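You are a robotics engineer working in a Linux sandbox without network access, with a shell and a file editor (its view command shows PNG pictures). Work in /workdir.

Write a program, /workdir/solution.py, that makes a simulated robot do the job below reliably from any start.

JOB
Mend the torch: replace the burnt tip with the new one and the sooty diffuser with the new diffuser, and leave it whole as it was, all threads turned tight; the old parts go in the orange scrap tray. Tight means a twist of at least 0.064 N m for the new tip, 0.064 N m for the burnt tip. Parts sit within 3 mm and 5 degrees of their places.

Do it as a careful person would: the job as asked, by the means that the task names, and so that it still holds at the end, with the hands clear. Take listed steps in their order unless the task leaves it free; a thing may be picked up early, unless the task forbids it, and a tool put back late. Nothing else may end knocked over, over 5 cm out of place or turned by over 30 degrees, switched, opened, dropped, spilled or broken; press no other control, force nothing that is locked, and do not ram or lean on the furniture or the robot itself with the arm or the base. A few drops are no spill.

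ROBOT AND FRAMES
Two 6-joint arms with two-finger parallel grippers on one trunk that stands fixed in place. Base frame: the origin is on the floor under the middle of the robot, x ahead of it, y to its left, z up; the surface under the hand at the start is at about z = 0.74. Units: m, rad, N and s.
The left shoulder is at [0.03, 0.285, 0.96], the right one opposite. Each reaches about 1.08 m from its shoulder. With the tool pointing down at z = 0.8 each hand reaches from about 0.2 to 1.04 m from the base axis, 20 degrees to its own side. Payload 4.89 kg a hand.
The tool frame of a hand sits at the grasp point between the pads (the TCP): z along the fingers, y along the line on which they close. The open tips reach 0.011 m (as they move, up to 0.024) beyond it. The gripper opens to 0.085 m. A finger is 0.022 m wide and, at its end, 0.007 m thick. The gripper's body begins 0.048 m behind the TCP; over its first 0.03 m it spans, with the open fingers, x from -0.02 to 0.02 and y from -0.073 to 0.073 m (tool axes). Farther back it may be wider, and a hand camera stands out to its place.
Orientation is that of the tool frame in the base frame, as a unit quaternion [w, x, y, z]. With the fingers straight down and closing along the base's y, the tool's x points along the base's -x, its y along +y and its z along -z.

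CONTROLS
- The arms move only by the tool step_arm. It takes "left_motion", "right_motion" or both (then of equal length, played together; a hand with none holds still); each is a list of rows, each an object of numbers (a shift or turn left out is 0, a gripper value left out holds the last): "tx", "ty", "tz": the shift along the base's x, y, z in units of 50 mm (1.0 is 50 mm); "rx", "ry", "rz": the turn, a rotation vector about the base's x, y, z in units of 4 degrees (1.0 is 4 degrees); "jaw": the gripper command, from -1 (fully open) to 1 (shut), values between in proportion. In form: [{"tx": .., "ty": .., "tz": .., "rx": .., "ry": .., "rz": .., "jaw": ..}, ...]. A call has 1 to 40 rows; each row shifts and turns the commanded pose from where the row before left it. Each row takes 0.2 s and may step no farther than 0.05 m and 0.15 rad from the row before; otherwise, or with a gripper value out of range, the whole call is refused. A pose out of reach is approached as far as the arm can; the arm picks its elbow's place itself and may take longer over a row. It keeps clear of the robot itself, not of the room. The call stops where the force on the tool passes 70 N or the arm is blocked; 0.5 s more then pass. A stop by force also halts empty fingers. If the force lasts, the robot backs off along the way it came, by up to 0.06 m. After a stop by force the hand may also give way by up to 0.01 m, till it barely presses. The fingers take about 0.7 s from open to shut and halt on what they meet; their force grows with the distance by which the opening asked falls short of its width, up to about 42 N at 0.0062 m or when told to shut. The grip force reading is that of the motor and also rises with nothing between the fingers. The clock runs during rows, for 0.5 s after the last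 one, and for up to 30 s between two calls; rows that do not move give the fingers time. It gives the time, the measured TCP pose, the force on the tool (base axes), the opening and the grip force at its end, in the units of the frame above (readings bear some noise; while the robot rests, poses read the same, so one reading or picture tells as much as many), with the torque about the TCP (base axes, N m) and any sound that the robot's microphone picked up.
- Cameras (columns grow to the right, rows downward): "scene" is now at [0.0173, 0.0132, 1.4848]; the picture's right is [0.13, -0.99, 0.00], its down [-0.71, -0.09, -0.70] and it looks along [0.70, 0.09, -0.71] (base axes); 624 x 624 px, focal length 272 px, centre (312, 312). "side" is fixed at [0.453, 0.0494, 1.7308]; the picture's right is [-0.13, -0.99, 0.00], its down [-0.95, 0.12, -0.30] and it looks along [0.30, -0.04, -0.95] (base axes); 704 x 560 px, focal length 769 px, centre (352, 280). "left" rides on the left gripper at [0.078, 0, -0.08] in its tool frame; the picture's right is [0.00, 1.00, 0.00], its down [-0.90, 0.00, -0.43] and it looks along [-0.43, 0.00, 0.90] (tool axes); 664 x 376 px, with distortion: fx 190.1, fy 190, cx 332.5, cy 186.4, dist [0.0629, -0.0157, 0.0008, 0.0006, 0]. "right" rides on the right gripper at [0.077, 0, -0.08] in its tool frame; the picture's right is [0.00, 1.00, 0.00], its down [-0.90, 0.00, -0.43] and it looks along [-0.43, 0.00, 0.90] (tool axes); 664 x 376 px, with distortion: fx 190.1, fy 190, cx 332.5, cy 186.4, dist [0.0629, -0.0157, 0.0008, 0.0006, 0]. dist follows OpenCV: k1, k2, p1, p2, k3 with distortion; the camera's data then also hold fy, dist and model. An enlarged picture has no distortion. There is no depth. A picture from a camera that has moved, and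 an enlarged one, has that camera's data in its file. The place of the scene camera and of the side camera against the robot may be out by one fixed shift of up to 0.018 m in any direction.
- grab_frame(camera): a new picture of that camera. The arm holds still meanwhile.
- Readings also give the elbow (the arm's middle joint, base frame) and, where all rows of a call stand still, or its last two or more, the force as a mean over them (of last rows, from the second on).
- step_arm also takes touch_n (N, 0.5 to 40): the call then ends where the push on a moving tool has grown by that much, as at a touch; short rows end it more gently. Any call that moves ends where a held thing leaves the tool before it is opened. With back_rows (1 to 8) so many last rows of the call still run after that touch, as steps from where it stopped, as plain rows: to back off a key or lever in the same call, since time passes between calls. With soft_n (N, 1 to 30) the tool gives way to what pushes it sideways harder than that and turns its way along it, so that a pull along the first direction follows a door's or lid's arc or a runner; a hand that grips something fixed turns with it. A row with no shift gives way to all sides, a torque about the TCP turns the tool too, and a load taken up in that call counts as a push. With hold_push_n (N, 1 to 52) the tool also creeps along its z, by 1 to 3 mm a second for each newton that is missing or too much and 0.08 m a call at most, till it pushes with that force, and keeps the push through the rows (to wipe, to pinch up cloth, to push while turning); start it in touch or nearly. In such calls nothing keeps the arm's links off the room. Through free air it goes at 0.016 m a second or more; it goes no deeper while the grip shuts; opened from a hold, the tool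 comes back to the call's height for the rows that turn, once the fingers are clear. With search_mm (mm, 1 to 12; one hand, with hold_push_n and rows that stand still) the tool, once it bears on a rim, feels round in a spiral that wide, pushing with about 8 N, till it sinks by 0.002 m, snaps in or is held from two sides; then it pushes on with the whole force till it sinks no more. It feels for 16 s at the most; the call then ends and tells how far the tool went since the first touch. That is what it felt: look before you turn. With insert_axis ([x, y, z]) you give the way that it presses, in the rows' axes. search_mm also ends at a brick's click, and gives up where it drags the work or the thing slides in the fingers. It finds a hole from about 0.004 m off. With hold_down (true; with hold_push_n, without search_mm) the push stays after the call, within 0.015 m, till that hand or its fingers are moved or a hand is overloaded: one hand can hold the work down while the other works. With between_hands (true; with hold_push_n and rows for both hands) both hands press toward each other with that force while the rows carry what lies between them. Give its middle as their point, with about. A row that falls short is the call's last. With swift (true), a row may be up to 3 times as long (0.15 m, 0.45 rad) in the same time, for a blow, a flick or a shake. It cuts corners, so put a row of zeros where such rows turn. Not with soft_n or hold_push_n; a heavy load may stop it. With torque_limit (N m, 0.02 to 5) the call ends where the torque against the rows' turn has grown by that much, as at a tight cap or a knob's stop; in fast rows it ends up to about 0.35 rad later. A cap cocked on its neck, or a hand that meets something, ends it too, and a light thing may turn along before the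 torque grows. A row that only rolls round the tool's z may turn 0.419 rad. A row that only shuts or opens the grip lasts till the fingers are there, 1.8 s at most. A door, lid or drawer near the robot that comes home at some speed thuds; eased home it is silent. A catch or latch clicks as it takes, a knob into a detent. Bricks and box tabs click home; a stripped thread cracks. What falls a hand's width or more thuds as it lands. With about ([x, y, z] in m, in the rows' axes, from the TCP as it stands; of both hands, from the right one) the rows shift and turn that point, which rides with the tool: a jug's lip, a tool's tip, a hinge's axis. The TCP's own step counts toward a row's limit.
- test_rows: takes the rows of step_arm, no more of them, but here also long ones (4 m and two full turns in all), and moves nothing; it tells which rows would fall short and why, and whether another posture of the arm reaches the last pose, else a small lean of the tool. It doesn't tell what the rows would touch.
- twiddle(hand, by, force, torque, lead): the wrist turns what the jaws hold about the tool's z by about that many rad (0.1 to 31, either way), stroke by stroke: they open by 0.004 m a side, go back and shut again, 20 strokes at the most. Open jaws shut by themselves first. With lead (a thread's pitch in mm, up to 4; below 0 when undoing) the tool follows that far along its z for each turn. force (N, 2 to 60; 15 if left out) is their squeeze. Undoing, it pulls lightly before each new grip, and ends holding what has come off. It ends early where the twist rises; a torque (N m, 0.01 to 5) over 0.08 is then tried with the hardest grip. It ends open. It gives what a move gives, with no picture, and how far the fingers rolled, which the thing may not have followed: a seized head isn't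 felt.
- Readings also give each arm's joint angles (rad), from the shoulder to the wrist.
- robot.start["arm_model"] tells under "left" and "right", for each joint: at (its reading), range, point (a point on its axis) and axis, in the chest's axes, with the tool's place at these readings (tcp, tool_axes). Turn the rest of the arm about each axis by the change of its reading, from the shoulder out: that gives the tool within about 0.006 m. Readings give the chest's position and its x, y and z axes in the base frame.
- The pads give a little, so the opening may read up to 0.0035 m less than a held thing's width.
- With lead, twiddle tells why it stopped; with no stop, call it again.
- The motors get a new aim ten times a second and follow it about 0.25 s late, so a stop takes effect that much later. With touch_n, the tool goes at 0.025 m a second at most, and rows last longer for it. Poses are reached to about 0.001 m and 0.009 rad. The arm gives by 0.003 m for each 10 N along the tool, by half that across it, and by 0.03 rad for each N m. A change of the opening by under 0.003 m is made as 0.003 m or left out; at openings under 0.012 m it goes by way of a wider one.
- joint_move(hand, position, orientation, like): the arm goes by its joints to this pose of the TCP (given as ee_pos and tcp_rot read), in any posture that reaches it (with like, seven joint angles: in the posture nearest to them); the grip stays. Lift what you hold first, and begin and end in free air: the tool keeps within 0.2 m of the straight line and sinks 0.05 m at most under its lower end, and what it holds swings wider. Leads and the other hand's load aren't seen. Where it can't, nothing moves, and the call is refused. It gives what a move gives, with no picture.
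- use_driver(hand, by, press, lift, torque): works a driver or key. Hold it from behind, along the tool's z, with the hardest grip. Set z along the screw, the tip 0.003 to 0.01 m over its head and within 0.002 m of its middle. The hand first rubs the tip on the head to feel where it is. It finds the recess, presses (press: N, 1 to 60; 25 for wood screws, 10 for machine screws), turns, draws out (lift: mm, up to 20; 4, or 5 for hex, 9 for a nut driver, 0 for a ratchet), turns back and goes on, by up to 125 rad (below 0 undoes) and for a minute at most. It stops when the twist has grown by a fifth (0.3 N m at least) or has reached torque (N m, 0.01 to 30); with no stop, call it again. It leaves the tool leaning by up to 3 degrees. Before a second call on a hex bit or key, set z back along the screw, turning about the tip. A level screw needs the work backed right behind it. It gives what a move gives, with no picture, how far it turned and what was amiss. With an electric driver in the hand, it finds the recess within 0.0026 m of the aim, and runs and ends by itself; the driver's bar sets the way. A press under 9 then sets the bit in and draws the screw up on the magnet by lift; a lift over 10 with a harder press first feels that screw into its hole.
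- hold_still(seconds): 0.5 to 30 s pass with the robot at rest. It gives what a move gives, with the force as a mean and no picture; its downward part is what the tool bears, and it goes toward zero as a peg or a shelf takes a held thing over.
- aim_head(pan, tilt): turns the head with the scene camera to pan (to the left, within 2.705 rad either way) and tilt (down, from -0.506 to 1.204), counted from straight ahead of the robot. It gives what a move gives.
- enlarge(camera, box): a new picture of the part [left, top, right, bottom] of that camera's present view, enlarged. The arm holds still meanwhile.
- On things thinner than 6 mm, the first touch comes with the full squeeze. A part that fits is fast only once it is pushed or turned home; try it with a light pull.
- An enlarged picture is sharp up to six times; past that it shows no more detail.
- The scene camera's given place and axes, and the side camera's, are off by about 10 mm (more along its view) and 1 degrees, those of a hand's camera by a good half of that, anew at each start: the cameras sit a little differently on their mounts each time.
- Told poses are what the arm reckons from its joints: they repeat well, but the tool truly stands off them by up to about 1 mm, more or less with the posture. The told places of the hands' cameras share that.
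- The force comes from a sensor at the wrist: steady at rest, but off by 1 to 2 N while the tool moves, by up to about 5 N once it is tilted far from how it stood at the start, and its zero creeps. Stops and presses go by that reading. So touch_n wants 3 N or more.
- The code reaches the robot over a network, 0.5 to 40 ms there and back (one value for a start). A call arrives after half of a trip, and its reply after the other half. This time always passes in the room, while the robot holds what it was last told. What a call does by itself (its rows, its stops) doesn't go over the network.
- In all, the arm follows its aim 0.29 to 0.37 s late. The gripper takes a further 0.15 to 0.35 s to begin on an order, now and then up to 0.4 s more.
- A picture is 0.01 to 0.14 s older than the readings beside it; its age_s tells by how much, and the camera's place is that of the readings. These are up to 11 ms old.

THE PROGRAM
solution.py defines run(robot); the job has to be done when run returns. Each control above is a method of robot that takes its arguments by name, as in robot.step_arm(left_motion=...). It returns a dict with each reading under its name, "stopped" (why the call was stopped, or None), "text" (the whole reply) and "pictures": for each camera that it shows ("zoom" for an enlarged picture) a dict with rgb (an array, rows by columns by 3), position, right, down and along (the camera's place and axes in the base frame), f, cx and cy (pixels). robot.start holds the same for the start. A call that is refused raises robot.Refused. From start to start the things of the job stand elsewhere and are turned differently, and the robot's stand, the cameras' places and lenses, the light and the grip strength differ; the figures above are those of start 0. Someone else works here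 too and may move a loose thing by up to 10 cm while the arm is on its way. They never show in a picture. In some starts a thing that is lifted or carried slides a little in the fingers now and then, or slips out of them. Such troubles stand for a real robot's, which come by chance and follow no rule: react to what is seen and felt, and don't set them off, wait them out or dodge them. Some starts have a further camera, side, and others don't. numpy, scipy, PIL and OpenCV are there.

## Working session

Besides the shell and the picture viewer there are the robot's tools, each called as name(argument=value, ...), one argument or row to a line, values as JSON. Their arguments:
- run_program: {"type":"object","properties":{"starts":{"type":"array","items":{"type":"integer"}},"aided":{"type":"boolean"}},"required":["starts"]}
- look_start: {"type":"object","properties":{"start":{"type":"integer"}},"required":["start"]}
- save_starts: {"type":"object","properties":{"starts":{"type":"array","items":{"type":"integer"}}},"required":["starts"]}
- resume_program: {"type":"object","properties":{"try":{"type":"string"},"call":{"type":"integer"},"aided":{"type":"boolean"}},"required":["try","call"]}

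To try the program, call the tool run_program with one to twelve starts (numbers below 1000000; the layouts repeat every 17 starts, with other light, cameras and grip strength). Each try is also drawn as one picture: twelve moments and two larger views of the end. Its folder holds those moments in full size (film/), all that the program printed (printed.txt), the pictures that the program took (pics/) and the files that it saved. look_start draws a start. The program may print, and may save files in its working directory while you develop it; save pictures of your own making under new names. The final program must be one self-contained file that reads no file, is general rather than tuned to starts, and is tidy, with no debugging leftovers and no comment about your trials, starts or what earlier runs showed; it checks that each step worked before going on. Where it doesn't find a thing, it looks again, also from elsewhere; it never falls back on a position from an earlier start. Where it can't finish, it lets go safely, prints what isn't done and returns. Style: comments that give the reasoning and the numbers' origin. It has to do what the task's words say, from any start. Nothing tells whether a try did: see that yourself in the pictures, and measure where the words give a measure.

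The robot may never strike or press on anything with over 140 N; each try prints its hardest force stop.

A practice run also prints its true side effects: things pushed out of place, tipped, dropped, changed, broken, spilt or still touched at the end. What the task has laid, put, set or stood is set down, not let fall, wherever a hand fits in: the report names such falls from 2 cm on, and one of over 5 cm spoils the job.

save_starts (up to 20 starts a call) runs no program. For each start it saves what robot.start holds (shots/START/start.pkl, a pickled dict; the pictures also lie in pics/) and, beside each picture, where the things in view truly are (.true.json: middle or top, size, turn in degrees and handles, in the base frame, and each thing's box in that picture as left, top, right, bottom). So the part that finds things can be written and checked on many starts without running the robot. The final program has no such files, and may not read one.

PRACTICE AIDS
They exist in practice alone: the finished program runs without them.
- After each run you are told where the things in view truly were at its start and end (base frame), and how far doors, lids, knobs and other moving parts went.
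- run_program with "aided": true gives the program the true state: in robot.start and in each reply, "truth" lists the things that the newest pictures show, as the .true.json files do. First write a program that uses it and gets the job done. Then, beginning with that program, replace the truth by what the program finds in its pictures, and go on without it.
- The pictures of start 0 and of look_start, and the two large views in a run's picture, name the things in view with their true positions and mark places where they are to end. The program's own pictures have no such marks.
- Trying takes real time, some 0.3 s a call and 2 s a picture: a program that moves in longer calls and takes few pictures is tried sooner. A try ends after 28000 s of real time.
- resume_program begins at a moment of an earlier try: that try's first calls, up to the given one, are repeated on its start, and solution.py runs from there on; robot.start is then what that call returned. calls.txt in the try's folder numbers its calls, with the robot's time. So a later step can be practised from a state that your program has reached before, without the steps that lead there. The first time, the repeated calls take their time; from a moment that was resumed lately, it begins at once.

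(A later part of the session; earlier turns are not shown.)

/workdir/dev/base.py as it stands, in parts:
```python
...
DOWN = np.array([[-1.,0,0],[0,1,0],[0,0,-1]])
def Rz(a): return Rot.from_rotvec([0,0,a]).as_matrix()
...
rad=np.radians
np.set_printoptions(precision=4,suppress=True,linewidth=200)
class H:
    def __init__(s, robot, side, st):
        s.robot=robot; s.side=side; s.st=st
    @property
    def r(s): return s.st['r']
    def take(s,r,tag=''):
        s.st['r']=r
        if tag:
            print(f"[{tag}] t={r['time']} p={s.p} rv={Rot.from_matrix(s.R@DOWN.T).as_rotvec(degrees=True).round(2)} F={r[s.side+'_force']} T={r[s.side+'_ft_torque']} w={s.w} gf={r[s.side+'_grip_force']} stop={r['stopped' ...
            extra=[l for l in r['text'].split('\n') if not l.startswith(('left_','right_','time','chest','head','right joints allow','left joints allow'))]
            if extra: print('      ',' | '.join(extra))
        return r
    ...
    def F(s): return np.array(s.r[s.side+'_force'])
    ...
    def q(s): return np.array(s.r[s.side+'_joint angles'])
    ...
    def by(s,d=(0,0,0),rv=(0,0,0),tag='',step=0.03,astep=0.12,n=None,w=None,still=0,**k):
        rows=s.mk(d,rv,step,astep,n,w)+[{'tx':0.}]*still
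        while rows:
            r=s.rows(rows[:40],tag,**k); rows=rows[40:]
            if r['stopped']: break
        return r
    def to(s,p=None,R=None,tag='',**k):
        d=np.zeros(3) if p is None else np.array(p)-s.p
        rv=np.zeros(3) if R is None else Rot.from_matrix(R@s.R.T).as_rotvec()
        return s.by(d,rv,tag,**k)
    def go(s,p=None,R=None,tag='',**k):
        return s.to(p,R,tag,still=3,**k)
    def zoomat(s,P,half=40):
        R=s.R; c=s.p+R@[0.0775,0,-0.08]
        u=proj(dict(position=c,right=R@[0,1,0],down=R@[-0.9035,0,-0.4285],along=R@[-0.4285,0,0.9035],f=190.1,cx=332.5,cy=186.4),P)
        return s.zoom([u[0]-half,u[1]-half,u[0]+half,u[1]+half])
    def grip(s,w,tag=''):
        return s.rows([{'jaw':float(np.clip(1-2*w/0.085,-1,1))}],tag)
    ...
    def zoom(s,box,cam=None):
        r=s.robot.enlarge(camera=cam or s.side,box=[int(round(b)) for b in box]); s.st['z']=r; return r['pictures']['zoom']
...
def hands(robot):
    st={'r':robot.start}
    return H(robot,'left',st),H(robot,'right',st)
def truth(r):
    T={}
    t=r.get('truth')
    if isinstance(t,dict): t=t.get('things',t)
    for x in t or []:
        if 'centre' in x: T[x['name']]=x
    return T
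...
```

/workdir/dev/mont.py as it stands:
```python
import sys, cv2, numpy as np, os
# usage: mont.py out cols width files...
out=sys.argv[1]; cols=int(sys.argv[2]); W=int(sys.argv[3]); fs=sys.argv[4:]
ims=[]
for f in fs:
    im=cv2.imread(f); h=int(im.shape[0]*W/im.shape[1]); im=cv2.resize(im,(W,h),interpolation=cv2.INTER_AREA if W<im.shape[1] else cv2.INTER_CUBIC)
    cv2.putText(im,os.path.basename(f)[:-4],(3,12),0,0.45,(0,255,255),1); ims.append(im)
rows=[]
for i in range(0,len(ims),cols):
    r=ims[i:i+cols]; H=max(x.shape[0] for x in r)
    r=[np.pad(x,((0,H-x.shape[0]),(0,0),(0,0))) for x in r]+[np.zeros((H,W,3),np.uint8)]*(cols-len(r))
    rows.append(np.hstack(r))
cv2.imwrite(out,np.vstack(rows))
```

View /workdir/pics/m.png

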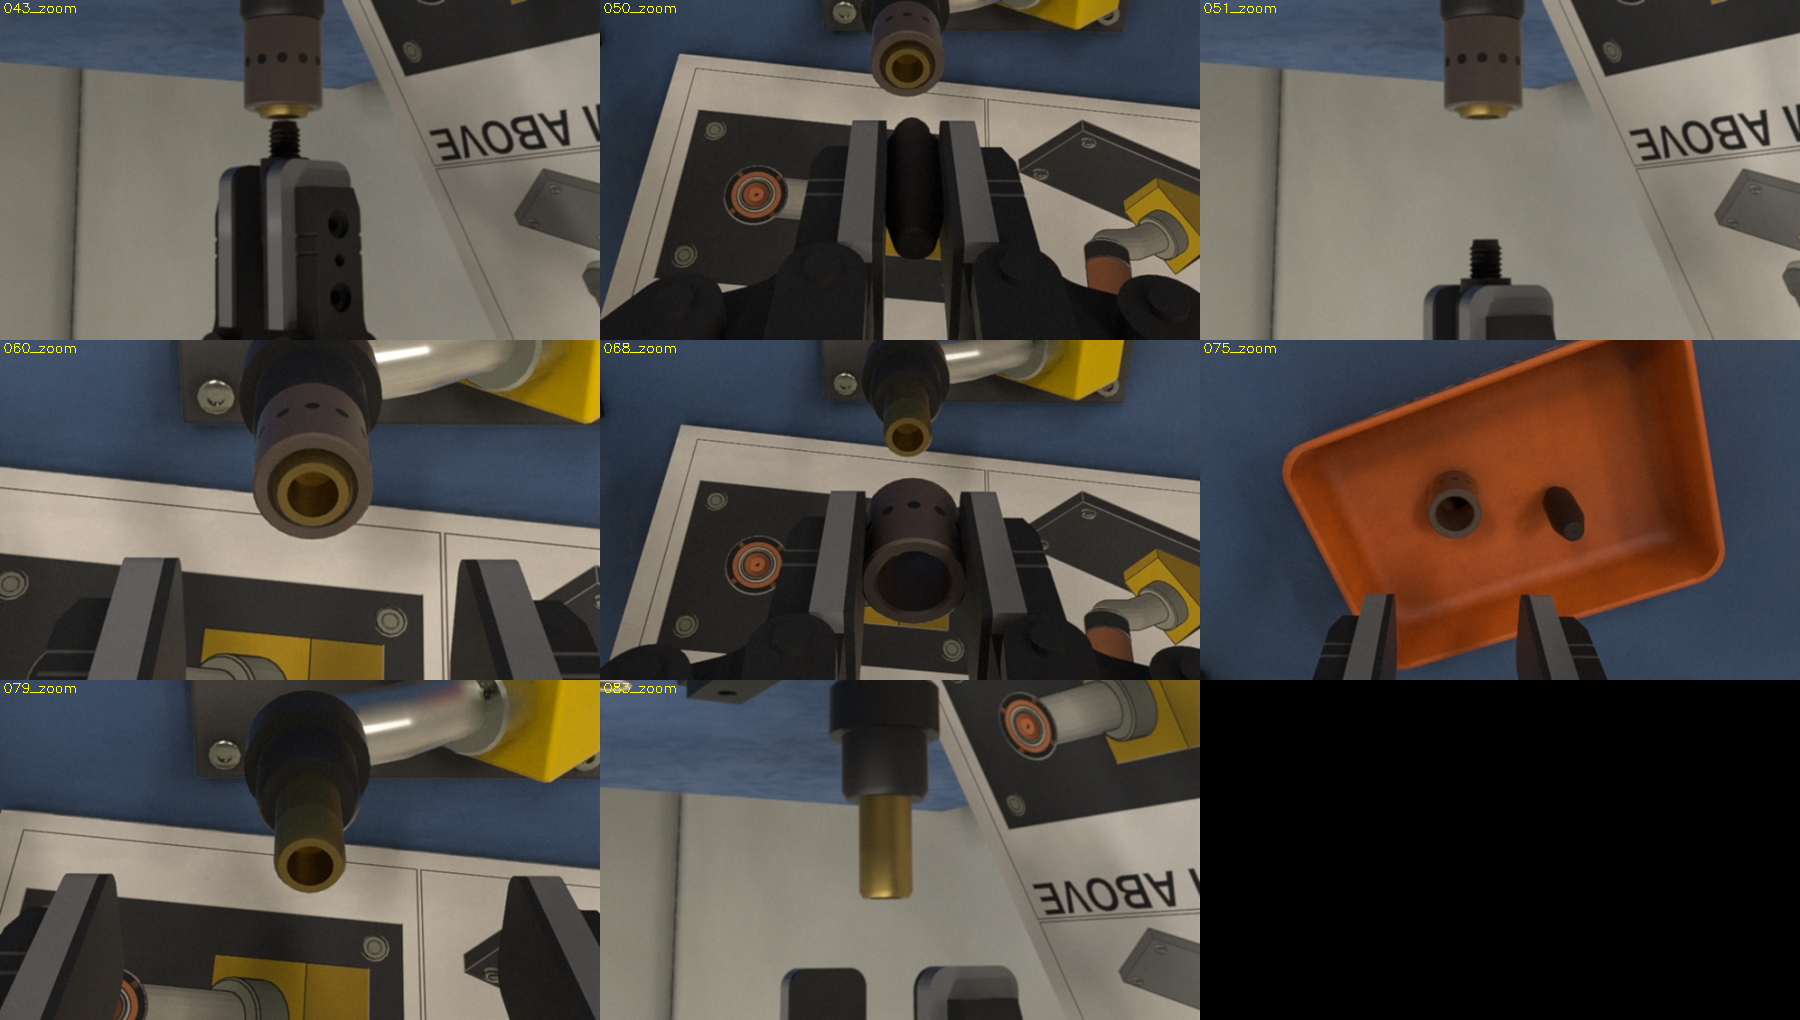

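```bash
cd /workdir/dev; tail -2 ../runs/005_start0/calls.txt; python3 - <<'EOF'
s=open('base.py').read()
s=s.replace("class H:","import builtins\ndef print(*a):\n    with open('log.txt','a') as f: builtins.print(*a,file=f)\nclass H:")
s=s.replace("stop={r['stopped']}\")","mF={r.get(s.side+'_mean force')}\")").replace("if extra: print('      ',' | '.join(extra))","if extra: print('      ',' | '.join(extra).replace('the force on the tool changed by as much as was asked; the commanded pose now lies on the row\\'s line, as far along as the tool got','TOUCH'))")
open('base.py','w').write(s)
EOF
cat > e4.py <<'EOF'
def run(robot):
    L,R=hands(robot)
    c=np.array([0.784,0.0])
    at=lambda z,xy=c: np.r_[xy,z]
    d=np.array([0.767,-0.212]); t=np.array([0.734,-0.06]); n=np.array([0.68,-0.15])
    R.go(at(0.93),DOWN,w=0.035)
    R.go(at(0.93,d),DOWN); R.go(at(0.80,d),DOWN); R.go(at(0.769,d),DOWN,'at d')
    R.grip(0.014,'grip')
    R.go(at(0.93,d)); R.go(at(0.93)); R.go(at(0.90),DOWN,'over'); R.zoomat(at(0.87),40); L.zoomat(at(0.865),32)
    R.by([0,0,-0.035],tag='touch',step=0.002,touch_n=3)
    R.grip(0.03,'open'); R.go(at(0.93)); L.zoomat(at(0.865),32)
    R.go(at(0.93,t),Rz(rad(50))@DOWN); R.go(at(0.82,t),tag='above t'); R.go(at(0.776,t),tag='at t')
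    R.grip(0,'grip'); R.go(at(0.93,t)); R.go(at(0.93),DOWN); R.go(at(0.906),DOWN,'over'); R.zoomat(at(0.875),40); L.zoomat(at(0.865),32)
    R.by([0,0,-0.015],tag='touch',step=0.001,touch_n=3); L.zoomat(at(0.865),32)
    for i in range(4):
        r=R.take(robot.twiddle(hand='right',by=31,force=15,lead=1.25,torque=0.1),'tw')
        if r['stopped']: break
    R.zoomat(at(0.875),40); L.zoomat(at(0.865),32)
    R.by(tag='end')
EOF
cat base.py e4.py > ../solution.py
```

```text
68 228.8 s enlarge
69 229.7 s step_arm
```

resume_program(
  try="005_start0",
  call=69,
  aided=true,
)

```text
start 0: the program ran to its end; ended at 381 s after 30 calls; force stops 0; side effects: none; picture: runs/006_start0/film.png
truly, at the start (base frame, m): new diffuser middle [0.767, -0.212, 0.751], turned -21.0 degrees; new tip middle [0.734, -0.06, 0.758], turned 47.0 degrees; torch nozzle middle [0.784, 0.0, 0.861], turned -90.0 degrees; burnt tip middle [0.784, 0.0, 0.875], turned -90.0 degrees; orange scrap tray top [0.652, 0.236, 0.744], turned -69.0 degrees; orange scrap tray middle [0.652, 0.236, 0.755], turned -69.0 degrees
truly, at the end (base frame, m): new diffuser middle [0.784, 0.0, 0.852], turned -20.0 degrees; new tip middle [0.784, 0.0, 0.875], turned -131.0 degrees; torch nozzle middle [0.68, -0.15, 0.776], turned -90.0 degrees; burnt tip middle [0.652, 0.256, 0.762], turned -90.0 degrees; sooty diffuser middle [0.653, 0.216, 0.755], turned -90.0 degrees; orange scrap tray top [0.652, 0.237, 0.744], turned -69.0 degrees; orange scrap tray middle [0.652, 0.237, 0.755], turned -69.0 degrees; leaflet middle [0.957, 0.096, 0.873], turned -97.0 degrees
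```

```bash
cd /workdir; cat runs/006_start0/log.txt | cut -c1-330; cat runs/006_start0/calls.txt | tail -9; P=runs/006_start0/pics; python3 dev/mont.py pics/m.png 4 450 $(ls $P/*zoom.png | tail -8)
```

```text
[at d] t=238.1 p=[ 0.7672 -0.212   0.7688] rv=[-0.11  0.   -0.34] F=[0.6, -0.1, 0.1] T=[0.01, 0.07, 0.03] w=0.0348 gf=0.1 mF=[0.5, -0.06, -0.14]
[grip] t=240.1 p=[ 0.7672 -0.212   0.7688] rv=[-0.11  0.    0.23] F=[0.3, 0.4, -0.2] T=[-0.06, 0.04, 0.03] w=0.0192 gf=24.9 mF=[0.45, 0.35, -0.09]
[over] t=246.8 p=[0.784  0.0003 0.9   ] rv=[-0.11  0.   -0.34] F=[0.0, 0.4, -0.3] T=[-0.06, 0.01, 0.02] w=0.0192 gf=24.2 mF=[0.31, 0.32, -0.43]
[touch] t=250.8 p=[0.7843 0.0001 0.8714] rv=[-0.11  0.   -0.23] F=[0.8, 0.3, -0.4] T=[-0.01, 0.01, 0.02] w=0.0192 gf=23.9 mF=None
       stopped in row 17 (right hand): TOUCH
[open] t=252.0 p=[0.7843 0.0001 0.8716] rv=[-0.11  0.   -0.23] F=[0.5, 0.0, 0.2] T=[0.0, 0.08, 0.02] w=0.0303 gf=0.2 mF=[0.35, 0.04, 0.04]
[above t] t=258.5 p=[ 0.7335 -0.0594  0.82  ] rv=[-0.12  0.   49.9 ] F=[0.3, 0.5, 0.1] T=[-0.07, 0.04, 0.02] w=0.0303 gf=0.0 mF=[0.41, 0.16, -0.31]
[at t] t=260.1 p=[ 0.7335 -0.0605  0.7762] rv=[-0.12  0.   49.9 ] F=[0.3, 0.2, -0.4] T=[-0.03, 0.03, 0.02] w=0.0303 gf=0.1 mF=[0.35, 0.18, -0.25]
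[grip] t=261.6 p=[ 0.7336 -0.0606  0.7764] rv=[-0.12  0.   49.9 ] F=[0.1, 0.5, 0.0] T=[-0.09, -0.01, 0.02] w=0.012 gf=41.3 mF=[0.22, 0.15, 0.01]
[over] t=268.2 p=[ 0.7843 -0.0006  0.9061] rv=[ 0.11 -0.34  0.  ] F=[0.3, 0.3, -0.4] T=[-0.03, 0.04, 0.01] w=0.012 gf=42.1 mF=[0.51, 0.28, -0.74]
[touch] t=270.6 p=[ 0.784  -0.0003  0.9008] rv=[ 0.11 -0.23  0.  ] F=[-1.0, 0.4, 0.1] T=[-0.02, -0.02, 0.03] w=0.012 gf=41.8 mF=None
       stopped in row 9 (right hand): TOUCH
[tw] t=332.6 p=[ 0.7836 -0.0002  0.8978] rv=[  -0.86   -0.29 -130.35] F=[-0.1, 0.2, -0.2] T=[-0.02, -0.01, 0.02] w=0.0177 gf=0.0 mF=[-0.2, -0.04, -0.31]
       fingers rolled: 17.977 | strokes: 7
[tw] t=379.6 p=[0.784  0.     0.8956] rv=[ -0.86   0.24 -70.37] F=[-0.1, -0.1, -0.2] T=[0.02, -0.02, 0.01] w=0.0189 gf=0.0 mF=[-0.23, 0.09, -0.32]
       fingers rolled: 8.5 | strokes: 5 | stopped: the twist at the wrist rose to the torque asked for
[end] t=380.5 p=[0.784  0.     0.8957] rv=[ -0.86   0.24 -70.37] F=[-0.2, 0.1, -0.2] T=[-0.02, -0.03, 0.01] w=0.0189 gf=0.0 mF=[-0.16, 0.07, -0.32]
91 268.3 s enlarge
92 268.3 s enlarge
93 270.6 s step_arm
94 270.6 s enlarge
95 332.6 s twiddle
96 379.6 s twiddle
97 379.6 s enlarge
98 379.7 s enlarge
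99 380.5 s step_arm
```

View /workdir/pics/m.png

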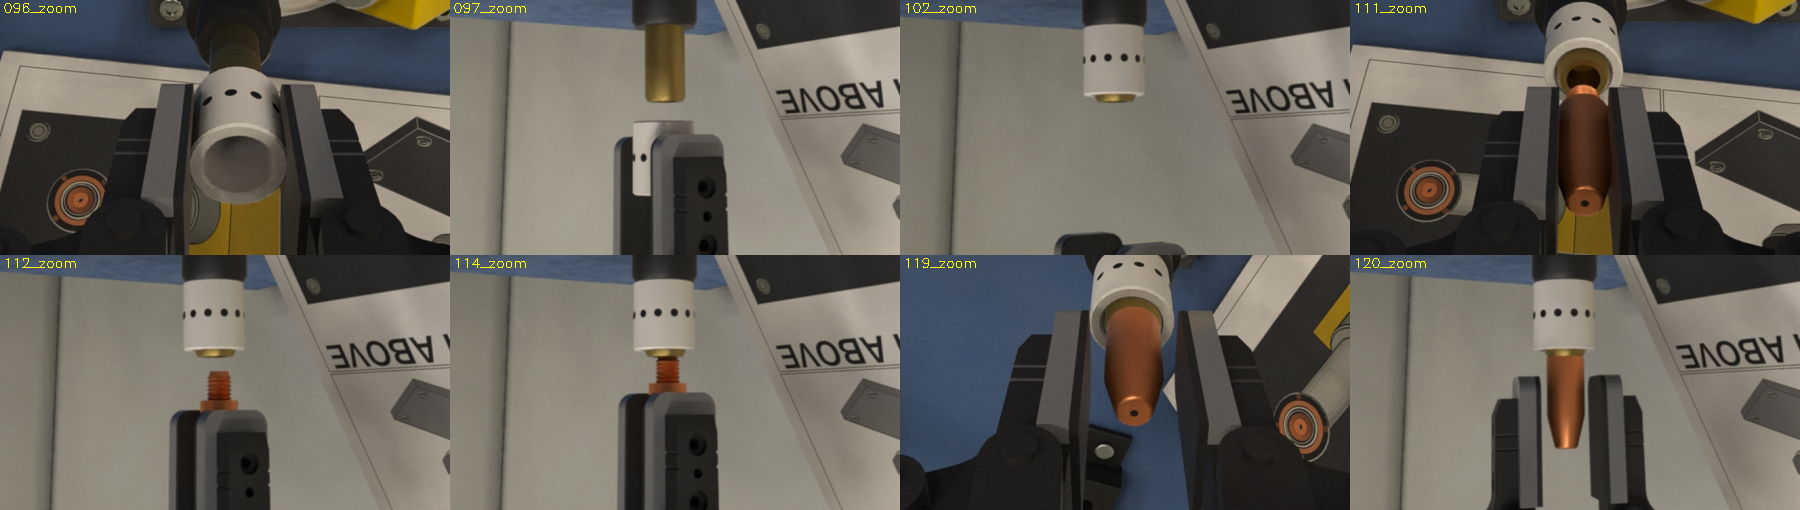

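```bash
cd /workdir/dev; cat > e5.py <<'EOF'
def run(robot):
    L,R=hands(robot)
    c=np.array([0.784,0.0])
    at=lambda z,xy=c: np.r_[xy,z]
    n=np.array([0.68,-0.15])
    def tz(k=4):
        v=[]
        for i in range(k):
            r=R.by(); v.append(r['right_ft_torque'][2])
        return np.round(np.mean(v),3), v
    r=robot.hold_still(seconds=1); print({k:v for k,v in r.items() if k.startswith('right')})
    print('open',tz(6))
    R.by([0,0,-0.004])
    R.grip(0,'grip'); print('shut',tz(6))
    for i in range(12):
        r=R.by(rv=[0,0,-rad(2)]); t=tz(3); print(i,R.q[6],t,r.get('heard'))
        if t[0]>0.25: break
    R.grip(0.03,'open'); print(tz(4))
    R.go(at(0.95)); R.go(at(0.95),DOWN,w=0.045); R.zoomat(at(0.875),40); print(truth(R.st['z']).get('new tip'))
    R.go(at(0.95,n),DOWN); R.go(at(0.86,n)); R.go(at(0.79,n),DOWN); R.grip(0,'grip')
    R.go(at(0.97,n)); R.go(at(0.97)); R.go(at(0.955),DOWN,'over')
    R.by([0,0,-0.08],tag='touch',step=0.004,touch_n=3); L.zoomat(at(0.845),32)
    for i in range(12):
        R.by([0,0,-0.0015],tag='press',still=1)
        if R.F[2]>30: break
    R.grip(0.045,'open'); R.go(at(0.95));L.zoomat(at(0.845),32); R.zoomat(at(0.875),40)
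    R.by(tag='end')
EOF
cat base.py e5.py > ../solution.py
```

```text
(no output)
```

resume_program(
  try="006_start0",
  call=99,
  aided=true,
)

```text
start 0: the program ran to its end; ended at 480 s after 97 calls; force stops 0; side effects: none; picture: runs/007_start0/film.png
truly, at the start (base frame, m): new diffuser middle [0.767, -0.212, 0.751], turned -21.0 degrees; new tip middle [0.734, -0.06, 0.758], turned 47.0 degrees; torch nozzle middle [0.784, 0.0, 0.861], turned -90.0 degrees; burnt tip middle [0.784, 0.0, 0.875], turned -90.0 degrees; orange scrap tray top [0.652, 0.236, 0.744], turned -69.0 degrees; orange scrap tray middle [0.652, 0.236, 0.755], turned -69.0 degrees
truly, at the end (base frame, m): new diffuser middle [0.784, 0.0, 0.852], turned -20.0 degrees; new tip middle [0.784, 0.0, 0.875], turned -134.0 degrees; torch nozzle middle [0.784, 0.0, 0.861], turned -90.0 degrees; burnt tip middle [0.652, 0.256, 0.762], turned -90.0 degrees; sooty diffuser middle [0.653, 0.216, 0.755], turned -90.0 degrees; orange scrap tray top [0.652, 0.237, 0.744], turned -69.0 degrees; orange scrap tray middle [0.652, 0.237, 0.755], turned -69.0 degrees; leaflet middle [0.957, 0.096, 0.873], turned -97.0 degrees
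```

```bash
cd /workdir; cat runs/007_start0/log.txt | cut -c1-400
```

```text
{'right_ee_pos': [0.7841, 0.0002, 0.8957], 'right_tcp_rot': [-0.002, 0.576, 0.817, -0.007], 'right_force': [-0.2, 0.0, -0.2], 'right_mean force': [-0.14, 0.07, -0.35], 'right_ft_torque': [-0.02, -0.03, 0.0], 'right_grip_width': 0.0189, 'right_grip_force': 0.0, 'right_joint angles': [0.367, 0.944, 0.0, 0.806, 1.737, 1.576, 1.595], 'right_elbow': [0.379, -0.29, 1.2091]}
open (np.float64(0.003), [0.01, 0.0, 0.0, 0.01, 0.0, 0.0])
[grip] t=389.0 p=[0.784  0.     0.8914] rv=[ -0.98   0.12 -70.37] F=[-0.3, 0.0, 0.1] T=[-0.03, -0.01, 0.03] w=0.012 gf=41.6 mF=[-0.18, 0.09, -0.02]
shut (np.float64(0.007), [0.02, 0.02, 0.0, -0.01, 0.0, 0.01])
0 1.632 (np.float64(0.067), [0.1, 0.05, 0.05]) None
1 1.667 (np.float64(0.123), [0.15, 0.11, 0.11]) None
2 1.698 (np.float64(0.17), [0.19, 0.17, 0.15]) None
3 1.73 (np.float64(0.163), [0.17, 0.16, 0.16]) None
4 1.772 (np.float64(0.063), [0.08, 0.06, 0.05]) None
5 1.808 (np.float64(0.073), [0.09, 0.07, 0.06]) None
6 1.843 (np.float64(0.063), [0.07, 0.06, 0.06]) None
7 1.873 (np.float64(0.123), [0.14, 0.12, 0.11]) None
8 1.904 (np.float64(0.123), [0.13, 0.13, 0.11]) None
9 1.944 (np.float64(0.14), [0.15, 0.14, 0.13]) None
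10 1.976 (np.float64(0.1), [0.1, 0.1, 0.1]) None
11 2.007 (np.float64(0.107), [0.12, 0.1, 0.1]) None
[open] t=434.9 p=[0.784  0.0003 0.8913] rv=[ -0.77   0.39 -94.62] F=[0.2, 0.3, -0.1] T=[-0.04, 0.02, 0.02] w=0.0303 gf=0.2 mF=[0.21, 0.23, 0.0]
(np.float64(0.01), [0.01, 0.01, 0.01, 0.01])
{'name': 'new tip', 'centre': [0.784, 0.0, 0.875], 'size': [0.012, 0.012, 0.037], 'yaw': -134.0, 'tilt': 0, 'foot_top_z': [0.856, 0.893]}
[grip] t=451.8 p=[ 0.6801 -0.1497  0.7905] rv=[ 0.    0.   -0.23] F=[-0.1, 0.3, 0.1] T=[-0.03, 0.02, 0.03] w=0.0273 gf=41.9 mF=[0.03, 0.21, 0.18]
[over] t=458.3 p=[0.7838 0.001  0.9551] rv=[ 0.    0.   -0.23] F=[-0.1, -0.1, -1.5] T=[0.01, -0.01, 0.03] w=0.0273 gf=41.3 mF=[0.1, 0.12, -1.58]
[touch] t=462.6 p=[0.7844 0.0002 0.8879] rv=[ 0.    0.   -0.23] F=[0.4, 0.2, -1.0] T=[-0.13, 0.02, 0.02] w=0.0273 gf=41.9 mF=None
       stopped in row 19 (right hand): TOUCH
[press] t=463.7 p=[0.7841 0.0004 0.8878] rv=[-0.23 -0.34 -0.34] F=[2.2, -1.2, 0.4] T=[-0.17, -0.1, 0.03] w=0.0273 gf=41.9 mF=None
[press] t=464.7 p=[0.7842 0.0001 0.8864] rv=[ 0.   -0.11 -0.34] F=[0.7, -1.0, 2.8] T=[-0.01, -0.08, 0.02] w=0.0273 gf=42.0 mF=None
[press] t=465.8 p=[0.7845 0.0004 0.8857] rv=[-0.23 -0.11 -0.23] F=[0.5, -2.2, 3.5] T=[-0.13, -0.01, 0.02] w=0.0273 gf=41.9 mF=None
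[press] t=466.8 p=[0.7846 0.     0.8832] rv=[ 0.   -0.11 -0.34] F=[0.4, 0.1, 1.8] T=[-0.14, -0.05, 0.02] w=0.0273 gf=41.6 mF=None
[press] t=467.8 p=[0.7844 0.0003 0.8819] rv=[-0.23 -0.11 -0.34] F=[0.7, -1.9, 2.0] T=[-0.23, 0.01, 0.01] w=0.0273 gf=42.0 mF=None
[press] t=468.8 p=[0.7844 0.0002 0.8815] rv=[-0.11 -0.11 -0.34] F=[-0.1, -1.2, 3.5] T=[-0.1, -0.02, 0.02] w=0.0273 gf=42.0 mF=None
[press] t=469.8 p=[0.7844 0.0002 0.8811] rv=[-0.34 -0.11 -0.34] F=[0.1, -2.5, 5.3] T=[-0.23, 0.06, 0.02] w=0.0273 gf=41.5 mF=None
[press] t=470.9 p=[0.7844 0.0001 0.8806] rv=[-0.11 -0.11 -0.34] F=[-0.2, -1.1, 6.8] T=[-0.2, 0.12, 0.05] w=0.0273 gf=41.7 mF=None
[press] t=471.9 p=[0.7844 0.0002 0.8801] rv=[-0.11 -0.34 -0.34] F=[0.1, -1.3, 9.1] T=[-0.15, -0.1, 0.02] w=0.0273 gf=41.6 mF=None
[press] t=472.9 p=[0.7845 0.0003 0.8797] rv=[-0.34 -0.11 -0.34] F=[-1.2, -2.8, 10.7] T=[-0.29, 0.04, 0.03] w=0.0273 gf=41.6 mF=None
[press] t=473.9 p=[0.7845 0.0003 0.8793] rv=[-0.34 -0.11 -0.34] F=[-2.2, -3.3, 12.4] T=[-0.27, 0.02, 0.03] w=0.0273 gf=41.2 mF=None
[press] t=475.0 p=[0.7845 0.0002 0.8754] rv=[-0.11 -0.23 -0.34] F=[0.5, -3.0, 9.4] T=[-0.18, -0.02, 0.01] w=0.0273 gf=41.6 mF=None
       heard: snap
[open] t=477.0 p=[0.7845 0.0002 0.8754] rv=[-0.11 -0.23 -0.34] F=[0.1, 0.2, 0.0] T=[-0.03, 0.02, 0.03] w=0.0456 gf=0.1 mF=[-0.07, 0.24, 0.27]
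[end] t=479.8 p=[0.7831 0.0003 0.9447] rv=[-0.11 -0.23 -0.34] F=[-0.3, 0.4, -0.6] T=[-0.05, -0.03, 0.01] w=0.0456 gf=0.0 mF=[-0.07, 0.36, -0.42]
```

```bash
cd /workdir
cd dev; cat > e6.py <<'EOF'
def run(robot):
    L,R=hands(robot)
    D=[]; T=truth(robot.start)
    def keep(tag,p):
        T.update(truth(R.st.get('z',{})))
        D.append(dict(tag=tag,pic=p,p=R.p,R=R.R,w=R.w,q=R.q))
    L.to([0.30,0.62,1.10],DOWN); R.go([0.30,-0.62,1.10],DOWN)
    R.take(robot.aim_head(pan=-0.05,tilt=0.80))
    keep('scene',R.zoom([112,112,512,512],'scene'))
    c=np.array(T['torch nozzle']['centre'][:2]); at=lambda z,xy=c: np.r_[xy,z]
    R.go(at(1.02,c+[-0.08,-0.05]),DOWN); keep('survey',R.zoom([0,0,664,376])); keep('survey',R.zoom([152,30,512,234]))
    for k,(yaw,off,z) in enumerate([(0,[0,0],0.945),(0,[0,0],0.92),(90,[0,0],0.92),(170,[0,0],0.92),(-90,[0,0],0.92),(0,[-0.03,-0.06],0.95),(0,[-0.06,0.06],0.95),(0,[0.0,-0.08],0.97)]):
        R.go(at(z,c+off),Rz(rad(yaw/2))@DOWN) if k==4 else None
        R.go(at(z,c+off),Rz(rad(yaw))@DOWN,'cal'); keep('cal',R.zoomat(at(0.875),42))
    if robot.start['right_ee_pos'][0]<0.52:
        R.go(at(0.93),DOWN,w=0.04)
        for yaw in (0,90,170):
            R.go(at(0.93),Rz(rad(yaw))@DOWN)
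            for i in range(4): R.go(at(0.872),Rz(rad(yaw))@DOWN,'fine')
            R.grip(0); R.by(tag='gripped',still=3); keep('grip',R.zoomat(at(0.875),60)); R.grip(0.04)
        R.go(at(0.94)); R.go(at(0.935),DOWN,w=0.012); R.by([0,0,-0.02],tag='touch',step=0.001,touch_n=3); R.by(tag='rest',still=3); R.by([0,0,-0.001],tag='more',still=3); R.by([0,0,-0.001],tag='more',still=3)
        R.go(at(0.94))
    R.go(at(0.94),DOWN,w=0.085)
    for n in ('new tip','new diffuser'):
        P=np.array(T[n]['centre'])
        near=np.linalg.norm(P[:2]-c)<0.125
        for yaw in (0,70):
            R.to(at(0.94,P[:2]),Rz(rad(yaw))@DOWN)
            R.go(at(0.93 if near else 0.83,P[:2])); keep(n,R.zoomat(P,32))
            R.to(at(0.94,P[:2]))
    pickle.dump((D,T),open('data.pkl','wb'))
EOF
cat base.py e6.py > ../solution.py
```

```text
(no output)
```

run_program(
  starts=[0,8,9,11,16,2],
  aided=true,
)

```text
start 0: the program ran to its end; ended at 111 s after 76 calls; force stops 0; side effects: none; picture: runs/008_start0/film.png
truly, at the start (base frame, m): new diffuser middle [0.767, -0.212, 0.751], turned -21.0 degrees; new tip middle [0.734, -0.06, 0.758], turned 47.0 degrees; torch nozzle middle [0.784, 0.0, 0.861], turned -90.0 degrees; burnt tip middle [0.784, 0.0, 0.875], turned -90.0 degrees; orange scrap tray top [0.652, 0.236, 0.744], turned -69.0 degrees; orange scrap tray middle [0.652, 0.236, 0.755], turned -69.0 degrees
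truly, at the end (base frame, m): new diffuser middle [0.767, -0.212, 0.751], turned -21.0 degrees; new tip middle [0.734, -0.06, 0.758], turned 47.0 degrees; torch nozzle middle [0.784, 0.0, 0.861], turned -90.0 degrees; burnt tip middle [0.784, 0.0, 0.875], turned -90.0 degrees; orange scrap tray top [0.652, 0.236, 0.744], turned -69.0 degrees; leaflet middle [0.957, 0.096, 0.873], turned -97.0 degrees

start 8: the program ran to its end; ended at 57 s after 41 calls; force stops 0; side effects: none; picture: runs/008_start8/film.png
truly, at the start (base frame, m): new diffuser middle [0.623, -0.231, 0.751], turned -22.0 degrees; new tip middle [0.691, -0.297, 0.746], turned -71.0 degrees; torch nozzle middle [0.684, -0.05, 0.861], turned -90.0 degrees; burnt tip middle [0.684, -0.05, 0.875], turned -90.0 degrees; orange scrap tray top [0.628, 0.165, 0.744], turned -52.0 degrees
truly, at the end (base frame, m): new diffuser middle [0.623, -0.231, 0.751], turned -22.0 degrees; new tip middle [0.691, -0.297, 0.746], turned -71.0 degrees; torch nozzle middle [0.684, -0.05, 0.861], turned -90.0 degrees; burnt tip middle [0.684, -0.05, 0.875], turned -90.0 degrees; orange scrap tray top [0.628, 0.165, 0.744], turned -52.0 degrees; leaflet middle [0.918, 0.01, 0.873], turned -103.0 degrees; orange scrap tray middle [0.628, 0.165, 0.755], turned -52.0 degrees

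start 9: the program ran to its end; ended at 114 s after 76 calls; force stops 0; side effects: none; picture: runs/008_start9/film.png
truly, at the start (base frame, m): new diffuser middle [0.686, 0.036, 0.751], turned 132.0 degrees; new tip middle [0.686, -0.16, 0.758], turned -47.0 degrees; torch nozzle middle [0.784, 0.0, 0.861], turned -90.0 degrees; burnt tip middle [0.784, 0.0, 0.875], turned -90.0 degrees; orange scrap tray top [0.639, 0.214, 0.744], turned -63.0 degrees; orange scrap tray middle [0.639, 0.214, 0.755], turned -63.0 degrees
truly, at the end (base frame, m): new diffuser middle [0.686, 0.036, 0.751], turned 132.0 degrees; new tip middle [0.686, -0.16, 0.758], turned -47.0 degrees; torch nozzle middle [0.784, 0.0, 0.861], turned -90.0 degrees; burnt tip middle [0.784, 0.0, 0.875], turned -90.0 degrees; orange scrap tray top [0.639, 0.214, 0.744], turned -63.0 degrees; orange scrap tray middle [0.639, 0.214, 0.755], turned -63.0 degrees; leaflet middle [1.041, 0.054, 0.873], turned -90.0 degrees

start 11: the program ran to its end; ended at 53 s after 41 calls; force stops 0; side effects: none; picture: runs/008_start11/film.png
truly, at the start (base frame, m): new diffuser middle [0.677, -0.071, 0.751], turned -160.0 degrees; new tip middle [0.814, -0.115, 0.758], turned 131.0 degrees; torch nozzle middle [0.784, -0.05, 0.861], turned -90.0 degrees; burnt tip middle [0.784, -0.05, 0.875], turned -90.0 degrees; orange scrap tray top [0.701, 0.142, 0.744], turned -85.0 degrees; orange scrap tray middle [0.701, 0.142, 0.755], turned -85.0 degrees
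truly, at the end (base frame, m): new diffuser middle [0.677, -0.071, 0.751], turned -160.0 degrees; new tip middle [0.814, -0.115, 0.758], turned 131.0 degrees; torch nozzle middle [0.784, -0.05, 0.861], turned -90.0 degrees; burnt tip middle [0.784, -0.05, 0.875], turned -90.0 degrees; orange scrap tray top [0.701, 0.142, 0.744], turned -85.0 degrees; orange scrap tray middle [0.701, 0.142, 0.755], turned -85.0 degrees; leaflet middle [1.031, -0.074, 0.873], turned -94.0 degrees

start 16: the program ran to its end; ended at 59 s after 41 calls; force stops 0; side effects: none; picture: runs/008_start16/film.png
truly, at the start (base frame, m): new diffuser middle [0.528, -0.057, 0.751], turned 95.0 degrees; new tip middle [0.722, -0.035, 0.768], turned -128.0 degrees; torch nozzle middle [0.684, -0.05, 0.861], turned -90.0 degrees; burnt tip middle [0.684, -0.05, 0.875], turned -90.0 degrees; orange scrap tray top [0.611, 0.218, 0.744], turned -118.0 degrees; orange scrap tray middle [0.611, 0.218, 0.755], turned -118.0 degrees
truly, at the end (base frame, m): new diffuser middle [0.528, -0.057, 0.751], turned 95.0 degrees; new tip middle [0.722, -0.035, 0.768], turned -128.0 degrees; torch nozzle middle [0.684, -0.05, 0.861], turned -90.0 degrees; burnt tip middle [0.684, -0.05, 0.875], turned -90.0 degrees; orange scrap tray top [0.611, 0.218, 0.744], turned -118.0 degrees; orange scrap tray middle [0.611, 0.218, 0.755], turned -118.0 degrees; leaflet middle [0.878, -0.035, 0.873], turned -86.0 degrees

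start 2: the program ran to its end; ended at 53 s after 41 calls; force stops 0; side effects: none; picture: runs/008_start2/film.png
truly, at the start (base frame, m): new diffuser middle [0.717, -0.062, 0.751], turned -27.0 degrees; new tip middle [0.925, -0.211, 0.758], turned -43.0 degrees; torch nozzle middle [0.834, -0.05, 0.861], turned -90.0 degrees; burnt tip middle [0.834, -0.05, 0.875], turned -90.0 degrees; orange scrap tray top [0.67, 0.119, 0.744], turned -73.0 degrees; orange scrap tray middle [0.67, 0.119, 0.755], turned -73.0 degrees
truly, at the end (base frame, m): new diffuser middle [0.717, -0.062, 0.751], turned -27.0 degrees; new tip middle [0.925, -0.211, 0.758], turned -43.0 degrees; torch nozzle middle [0.834, -0.05, 0.861], turned -90.0 degrees; burnt tip middle [0.834, -0.05, 0.875], turned -90.0 degrees; orange scrap tray top [0.67, 0.119, 0.744], turned -73.0 degrees; orange scrap tray middle [0.67, 0.119, 0.755], turned -73.0 degrees; leaflet middle [1.095, 0.073, 0.873], turned -83.0 degrees
```

```bash
cd /workdir; grep -v cal runs/008_start0/log.txt | sed 's/ F=\[[^]]*\]//; s/ gf=[0-9.]*//' | cut -c1-200; grep gripped runs/008_start9/log.txt | sed 's/ F=\[[^]]*\]//'; python3 - <<'EOF'
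import pickle, cv2, numpy as np
ims=[];sv=[]
for s in (0,8,9,11,16,2):
    D,T=pickle.load(open(f'runs/008_start{s}/data.pkl','rb'))
    ims.append(D[0]['pic']['rgb'][100:480]); sv.append(D[1]['pic']['rgb'][:376,20:644])
cv2.imwrite('pics/m.png',np.vstack([np.hstack(ims[:3]),np.hstack(sv[:3]),np.hstack(ims[3:]),np.hstack(sv[3:])])[...,::-1])
EOF
```

```text
       right hand out of reach, approached as far as the arm can: row 1 (row 1: joint 6 at its end (1 is at the shoulder); short by 0.001 m and 0.122 rad)
       right hand out of reach, approached as far as the arm can: row 1 (row 1: joint 6 at its end (1 is at the shoulder); short by 0.003 m and 0.122 rad)
       right hand out of reach, approached as far as the arm can: row 1 (row 1: joint 6 at its end (1 is at the shoulder); short by 0.003 m and 0.122 rad)
       right hand out of reach, approached as far as the arm can: row 1 (row 1: joint 6 at its end (1 is at the shoulder); short by 0.004 m and 0.122 rad)
[fine] t=35.2 p=[0.7823 0.005  0.9203] rv=[  -0.    -0.5 -163.2] T=[-0.02, 0.06, 0.01] w=0.0399 mF=None
       right hand out of reach, approached as far as the arm can: row 1 (row 1: joint 6 at its end (1 is at the shoulder); short by 0.002 m and 0.122 rad)
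[fine] t=36.0 p=[0.7818 0.0061 0.9203] rv=[   0.66   -1.49 -163.2 ] T=[0.03, 0.03, 0.02] w=0.0399 mF=None
       right hand out of reach, approached as far as the arm can: row 1 (row 1: joint 6 at its end (1 is at the shoulder); short by 0.002 m and 0.122 rad)
[fine] t=36.9 p=[0.7817 0.007  0.9203] rv=[   0.66   -1.49 -163.2 ] T=[0.05, 0.05, 0.01] w=0.0399 mF=None
       right hand out of reach, approached as far as the arm can: row 1 (row 1: joint 6 at its end (1 is at the shoulder); short by 0.002 m and 0.122 rad)
[fine] t=37.7 p=[0.7817 0.007  0.9203] rv=[   0.66   -1.49 -163.2 ] T=[0.06, 0.01, 0.01] w=0.0399 mF=None
       right hand out of reach, approached as far as the arm can: row 1 (row 1: joint 6 at its end (1 is at the shoulder); short by 0.002 m and 0.122 rad)
[gripped] t=40.5 p=[0.7816 0.0066 0.9209] rv=[   0.66   -1.48 -162.63] T=[0.04, 0.06, 0.03] w=0.0 mF=[0.93, -1.21, 2.65]
[fine] t=48.2 p=[ 0.7837 -0.0002  0.8716] rv=[-0.25 -0.38 89.51] T=[0.0, 0.1, 0.01] w=0.0399 mF=[0.61, 0.02, -0.45]
[fine] t=49.7 p=[ 0.7841 -0.0002  0.872 ] rv=[ 0.13  0.   90.  ] T=[0.01, 0.06, 0.03] w=0.0399 mF=[0.34, -0.03, -0.17]
[fine] t=51.1 p=[ 0.7841 -0.0002  0.8719] rv=[ 0.13  0.   90.  ] T=[0.02, 0.07, 0.02] w=0.0399 mF=[0.5, -0.13, 0.06]
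[fine] t=52.5 p=[0.7841 0.0006 0.8716] rv=[ 0.13  0.   90.  ] T=[0.01, 0.02, 0.02] w=0.0399 mF=[0.3, -0.08, 0.12]
[gripped] t=55.2 p=[0.7841 0.0006 0.8719] rv=[-0.13  0.51 90.  ] T=[-0.04, 0.05, 0.03] w=0.0273 mF=[-0.55, 0.46, 0.46]
[fine] t=61.7 p=[0.7843 0.001  0.8728] rv=[  0.     0.34 170.13] T=[0.06, 0.07, 0.02] w=0.0405 mF=[0.53, -0.04, -0.37]
[fine] t=63.1 p=[ 0.7835 -0.      0.8716] rv=[  0.     0.34 170.13] T=[0.05, 0.14, 0.03] w=0.0405 mF=[0.78, -0.34, -0.4]
[fine] t=64.5 p=[ 0.7843 -0.0004  0.8718] rv=[  0.17  -0.34 170.13] T=[0.01, 0.03, 0.01] w=0.0405 mF=[0.17, -0.15, -0.46]
[fine] t=66.0 p=[ 0.7845 -0.0002  0.8728] rv=[  0.    -0.51 169.67] T=[0.03, 0.08, 0.01] w=0.0405 mF=[0.26, -0.18, -0.39]
[gripped] t=68.8 p=[ 0.7845 -0.0003  0.8729] rv=[  0.    -0.51 169.67] T=[-0.04, 0.02, 0.03] w=0.0267 mF=[0.23, -0.72, -0.22]
[touch] t=81.8 p=[0.7837 0.0006 0.9214] rv=[ 0.11 -0.11  0.  ] T=[-0.04, 0.0, 0.02] w=0.012 mF=None
       stopped in row 15 (right hand): TOUCH
[rest] t=83.2 p=[0.7837 0.0006 0.9214] rv=[ 0.11 -0.11  0.  ] T=[-0.06, 0.01, 0.01] w=0.012 mF=[0.05, 0.21, -0.17]
[more] t=84.6 p=[0.7837 0.0006 0.9214] rv=[ 0.11 -0.11  0.  ] T=[-0.05, 0.05, 0.02] w=0.012 mF=[0.02, 0.19, 2.0]
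[more] t=86.0 p=[0.7837 0.0007 0.9213] rv=[ 0.23 -0.23  0.  ] T=[0.0, 0.03, 0.02] w=0.012 mF=[-0.26, 0.26, 3.97]
[gripped] t=41.2 p=[0.7805 0.0069 0.9215] rv=[   0.49   -1.32 -163.09] T=[-0.04, 0.02, 0.02] w=0.0 gf=34.0 mF=[1.5, 0.45, 2.92]
[gripped] t=56.2 p=[ 0.784  -0.      0.8723] rv=[-0.13 -0.13 90.16] T=[-0.03, 0.16, 0.0] w=0.0272 gf=44.4 mF=[-0.12, 0.53, 0.13]
[gripped] t=70.1 p=[0.7837 0.0004 0.8724] rv=[  0.51  -0.17 169.9 ] T=[0.07, 0.04, -0.01] w=0.0268 gf=43.9 mF=[0.73, 1.5, 0.63]
```

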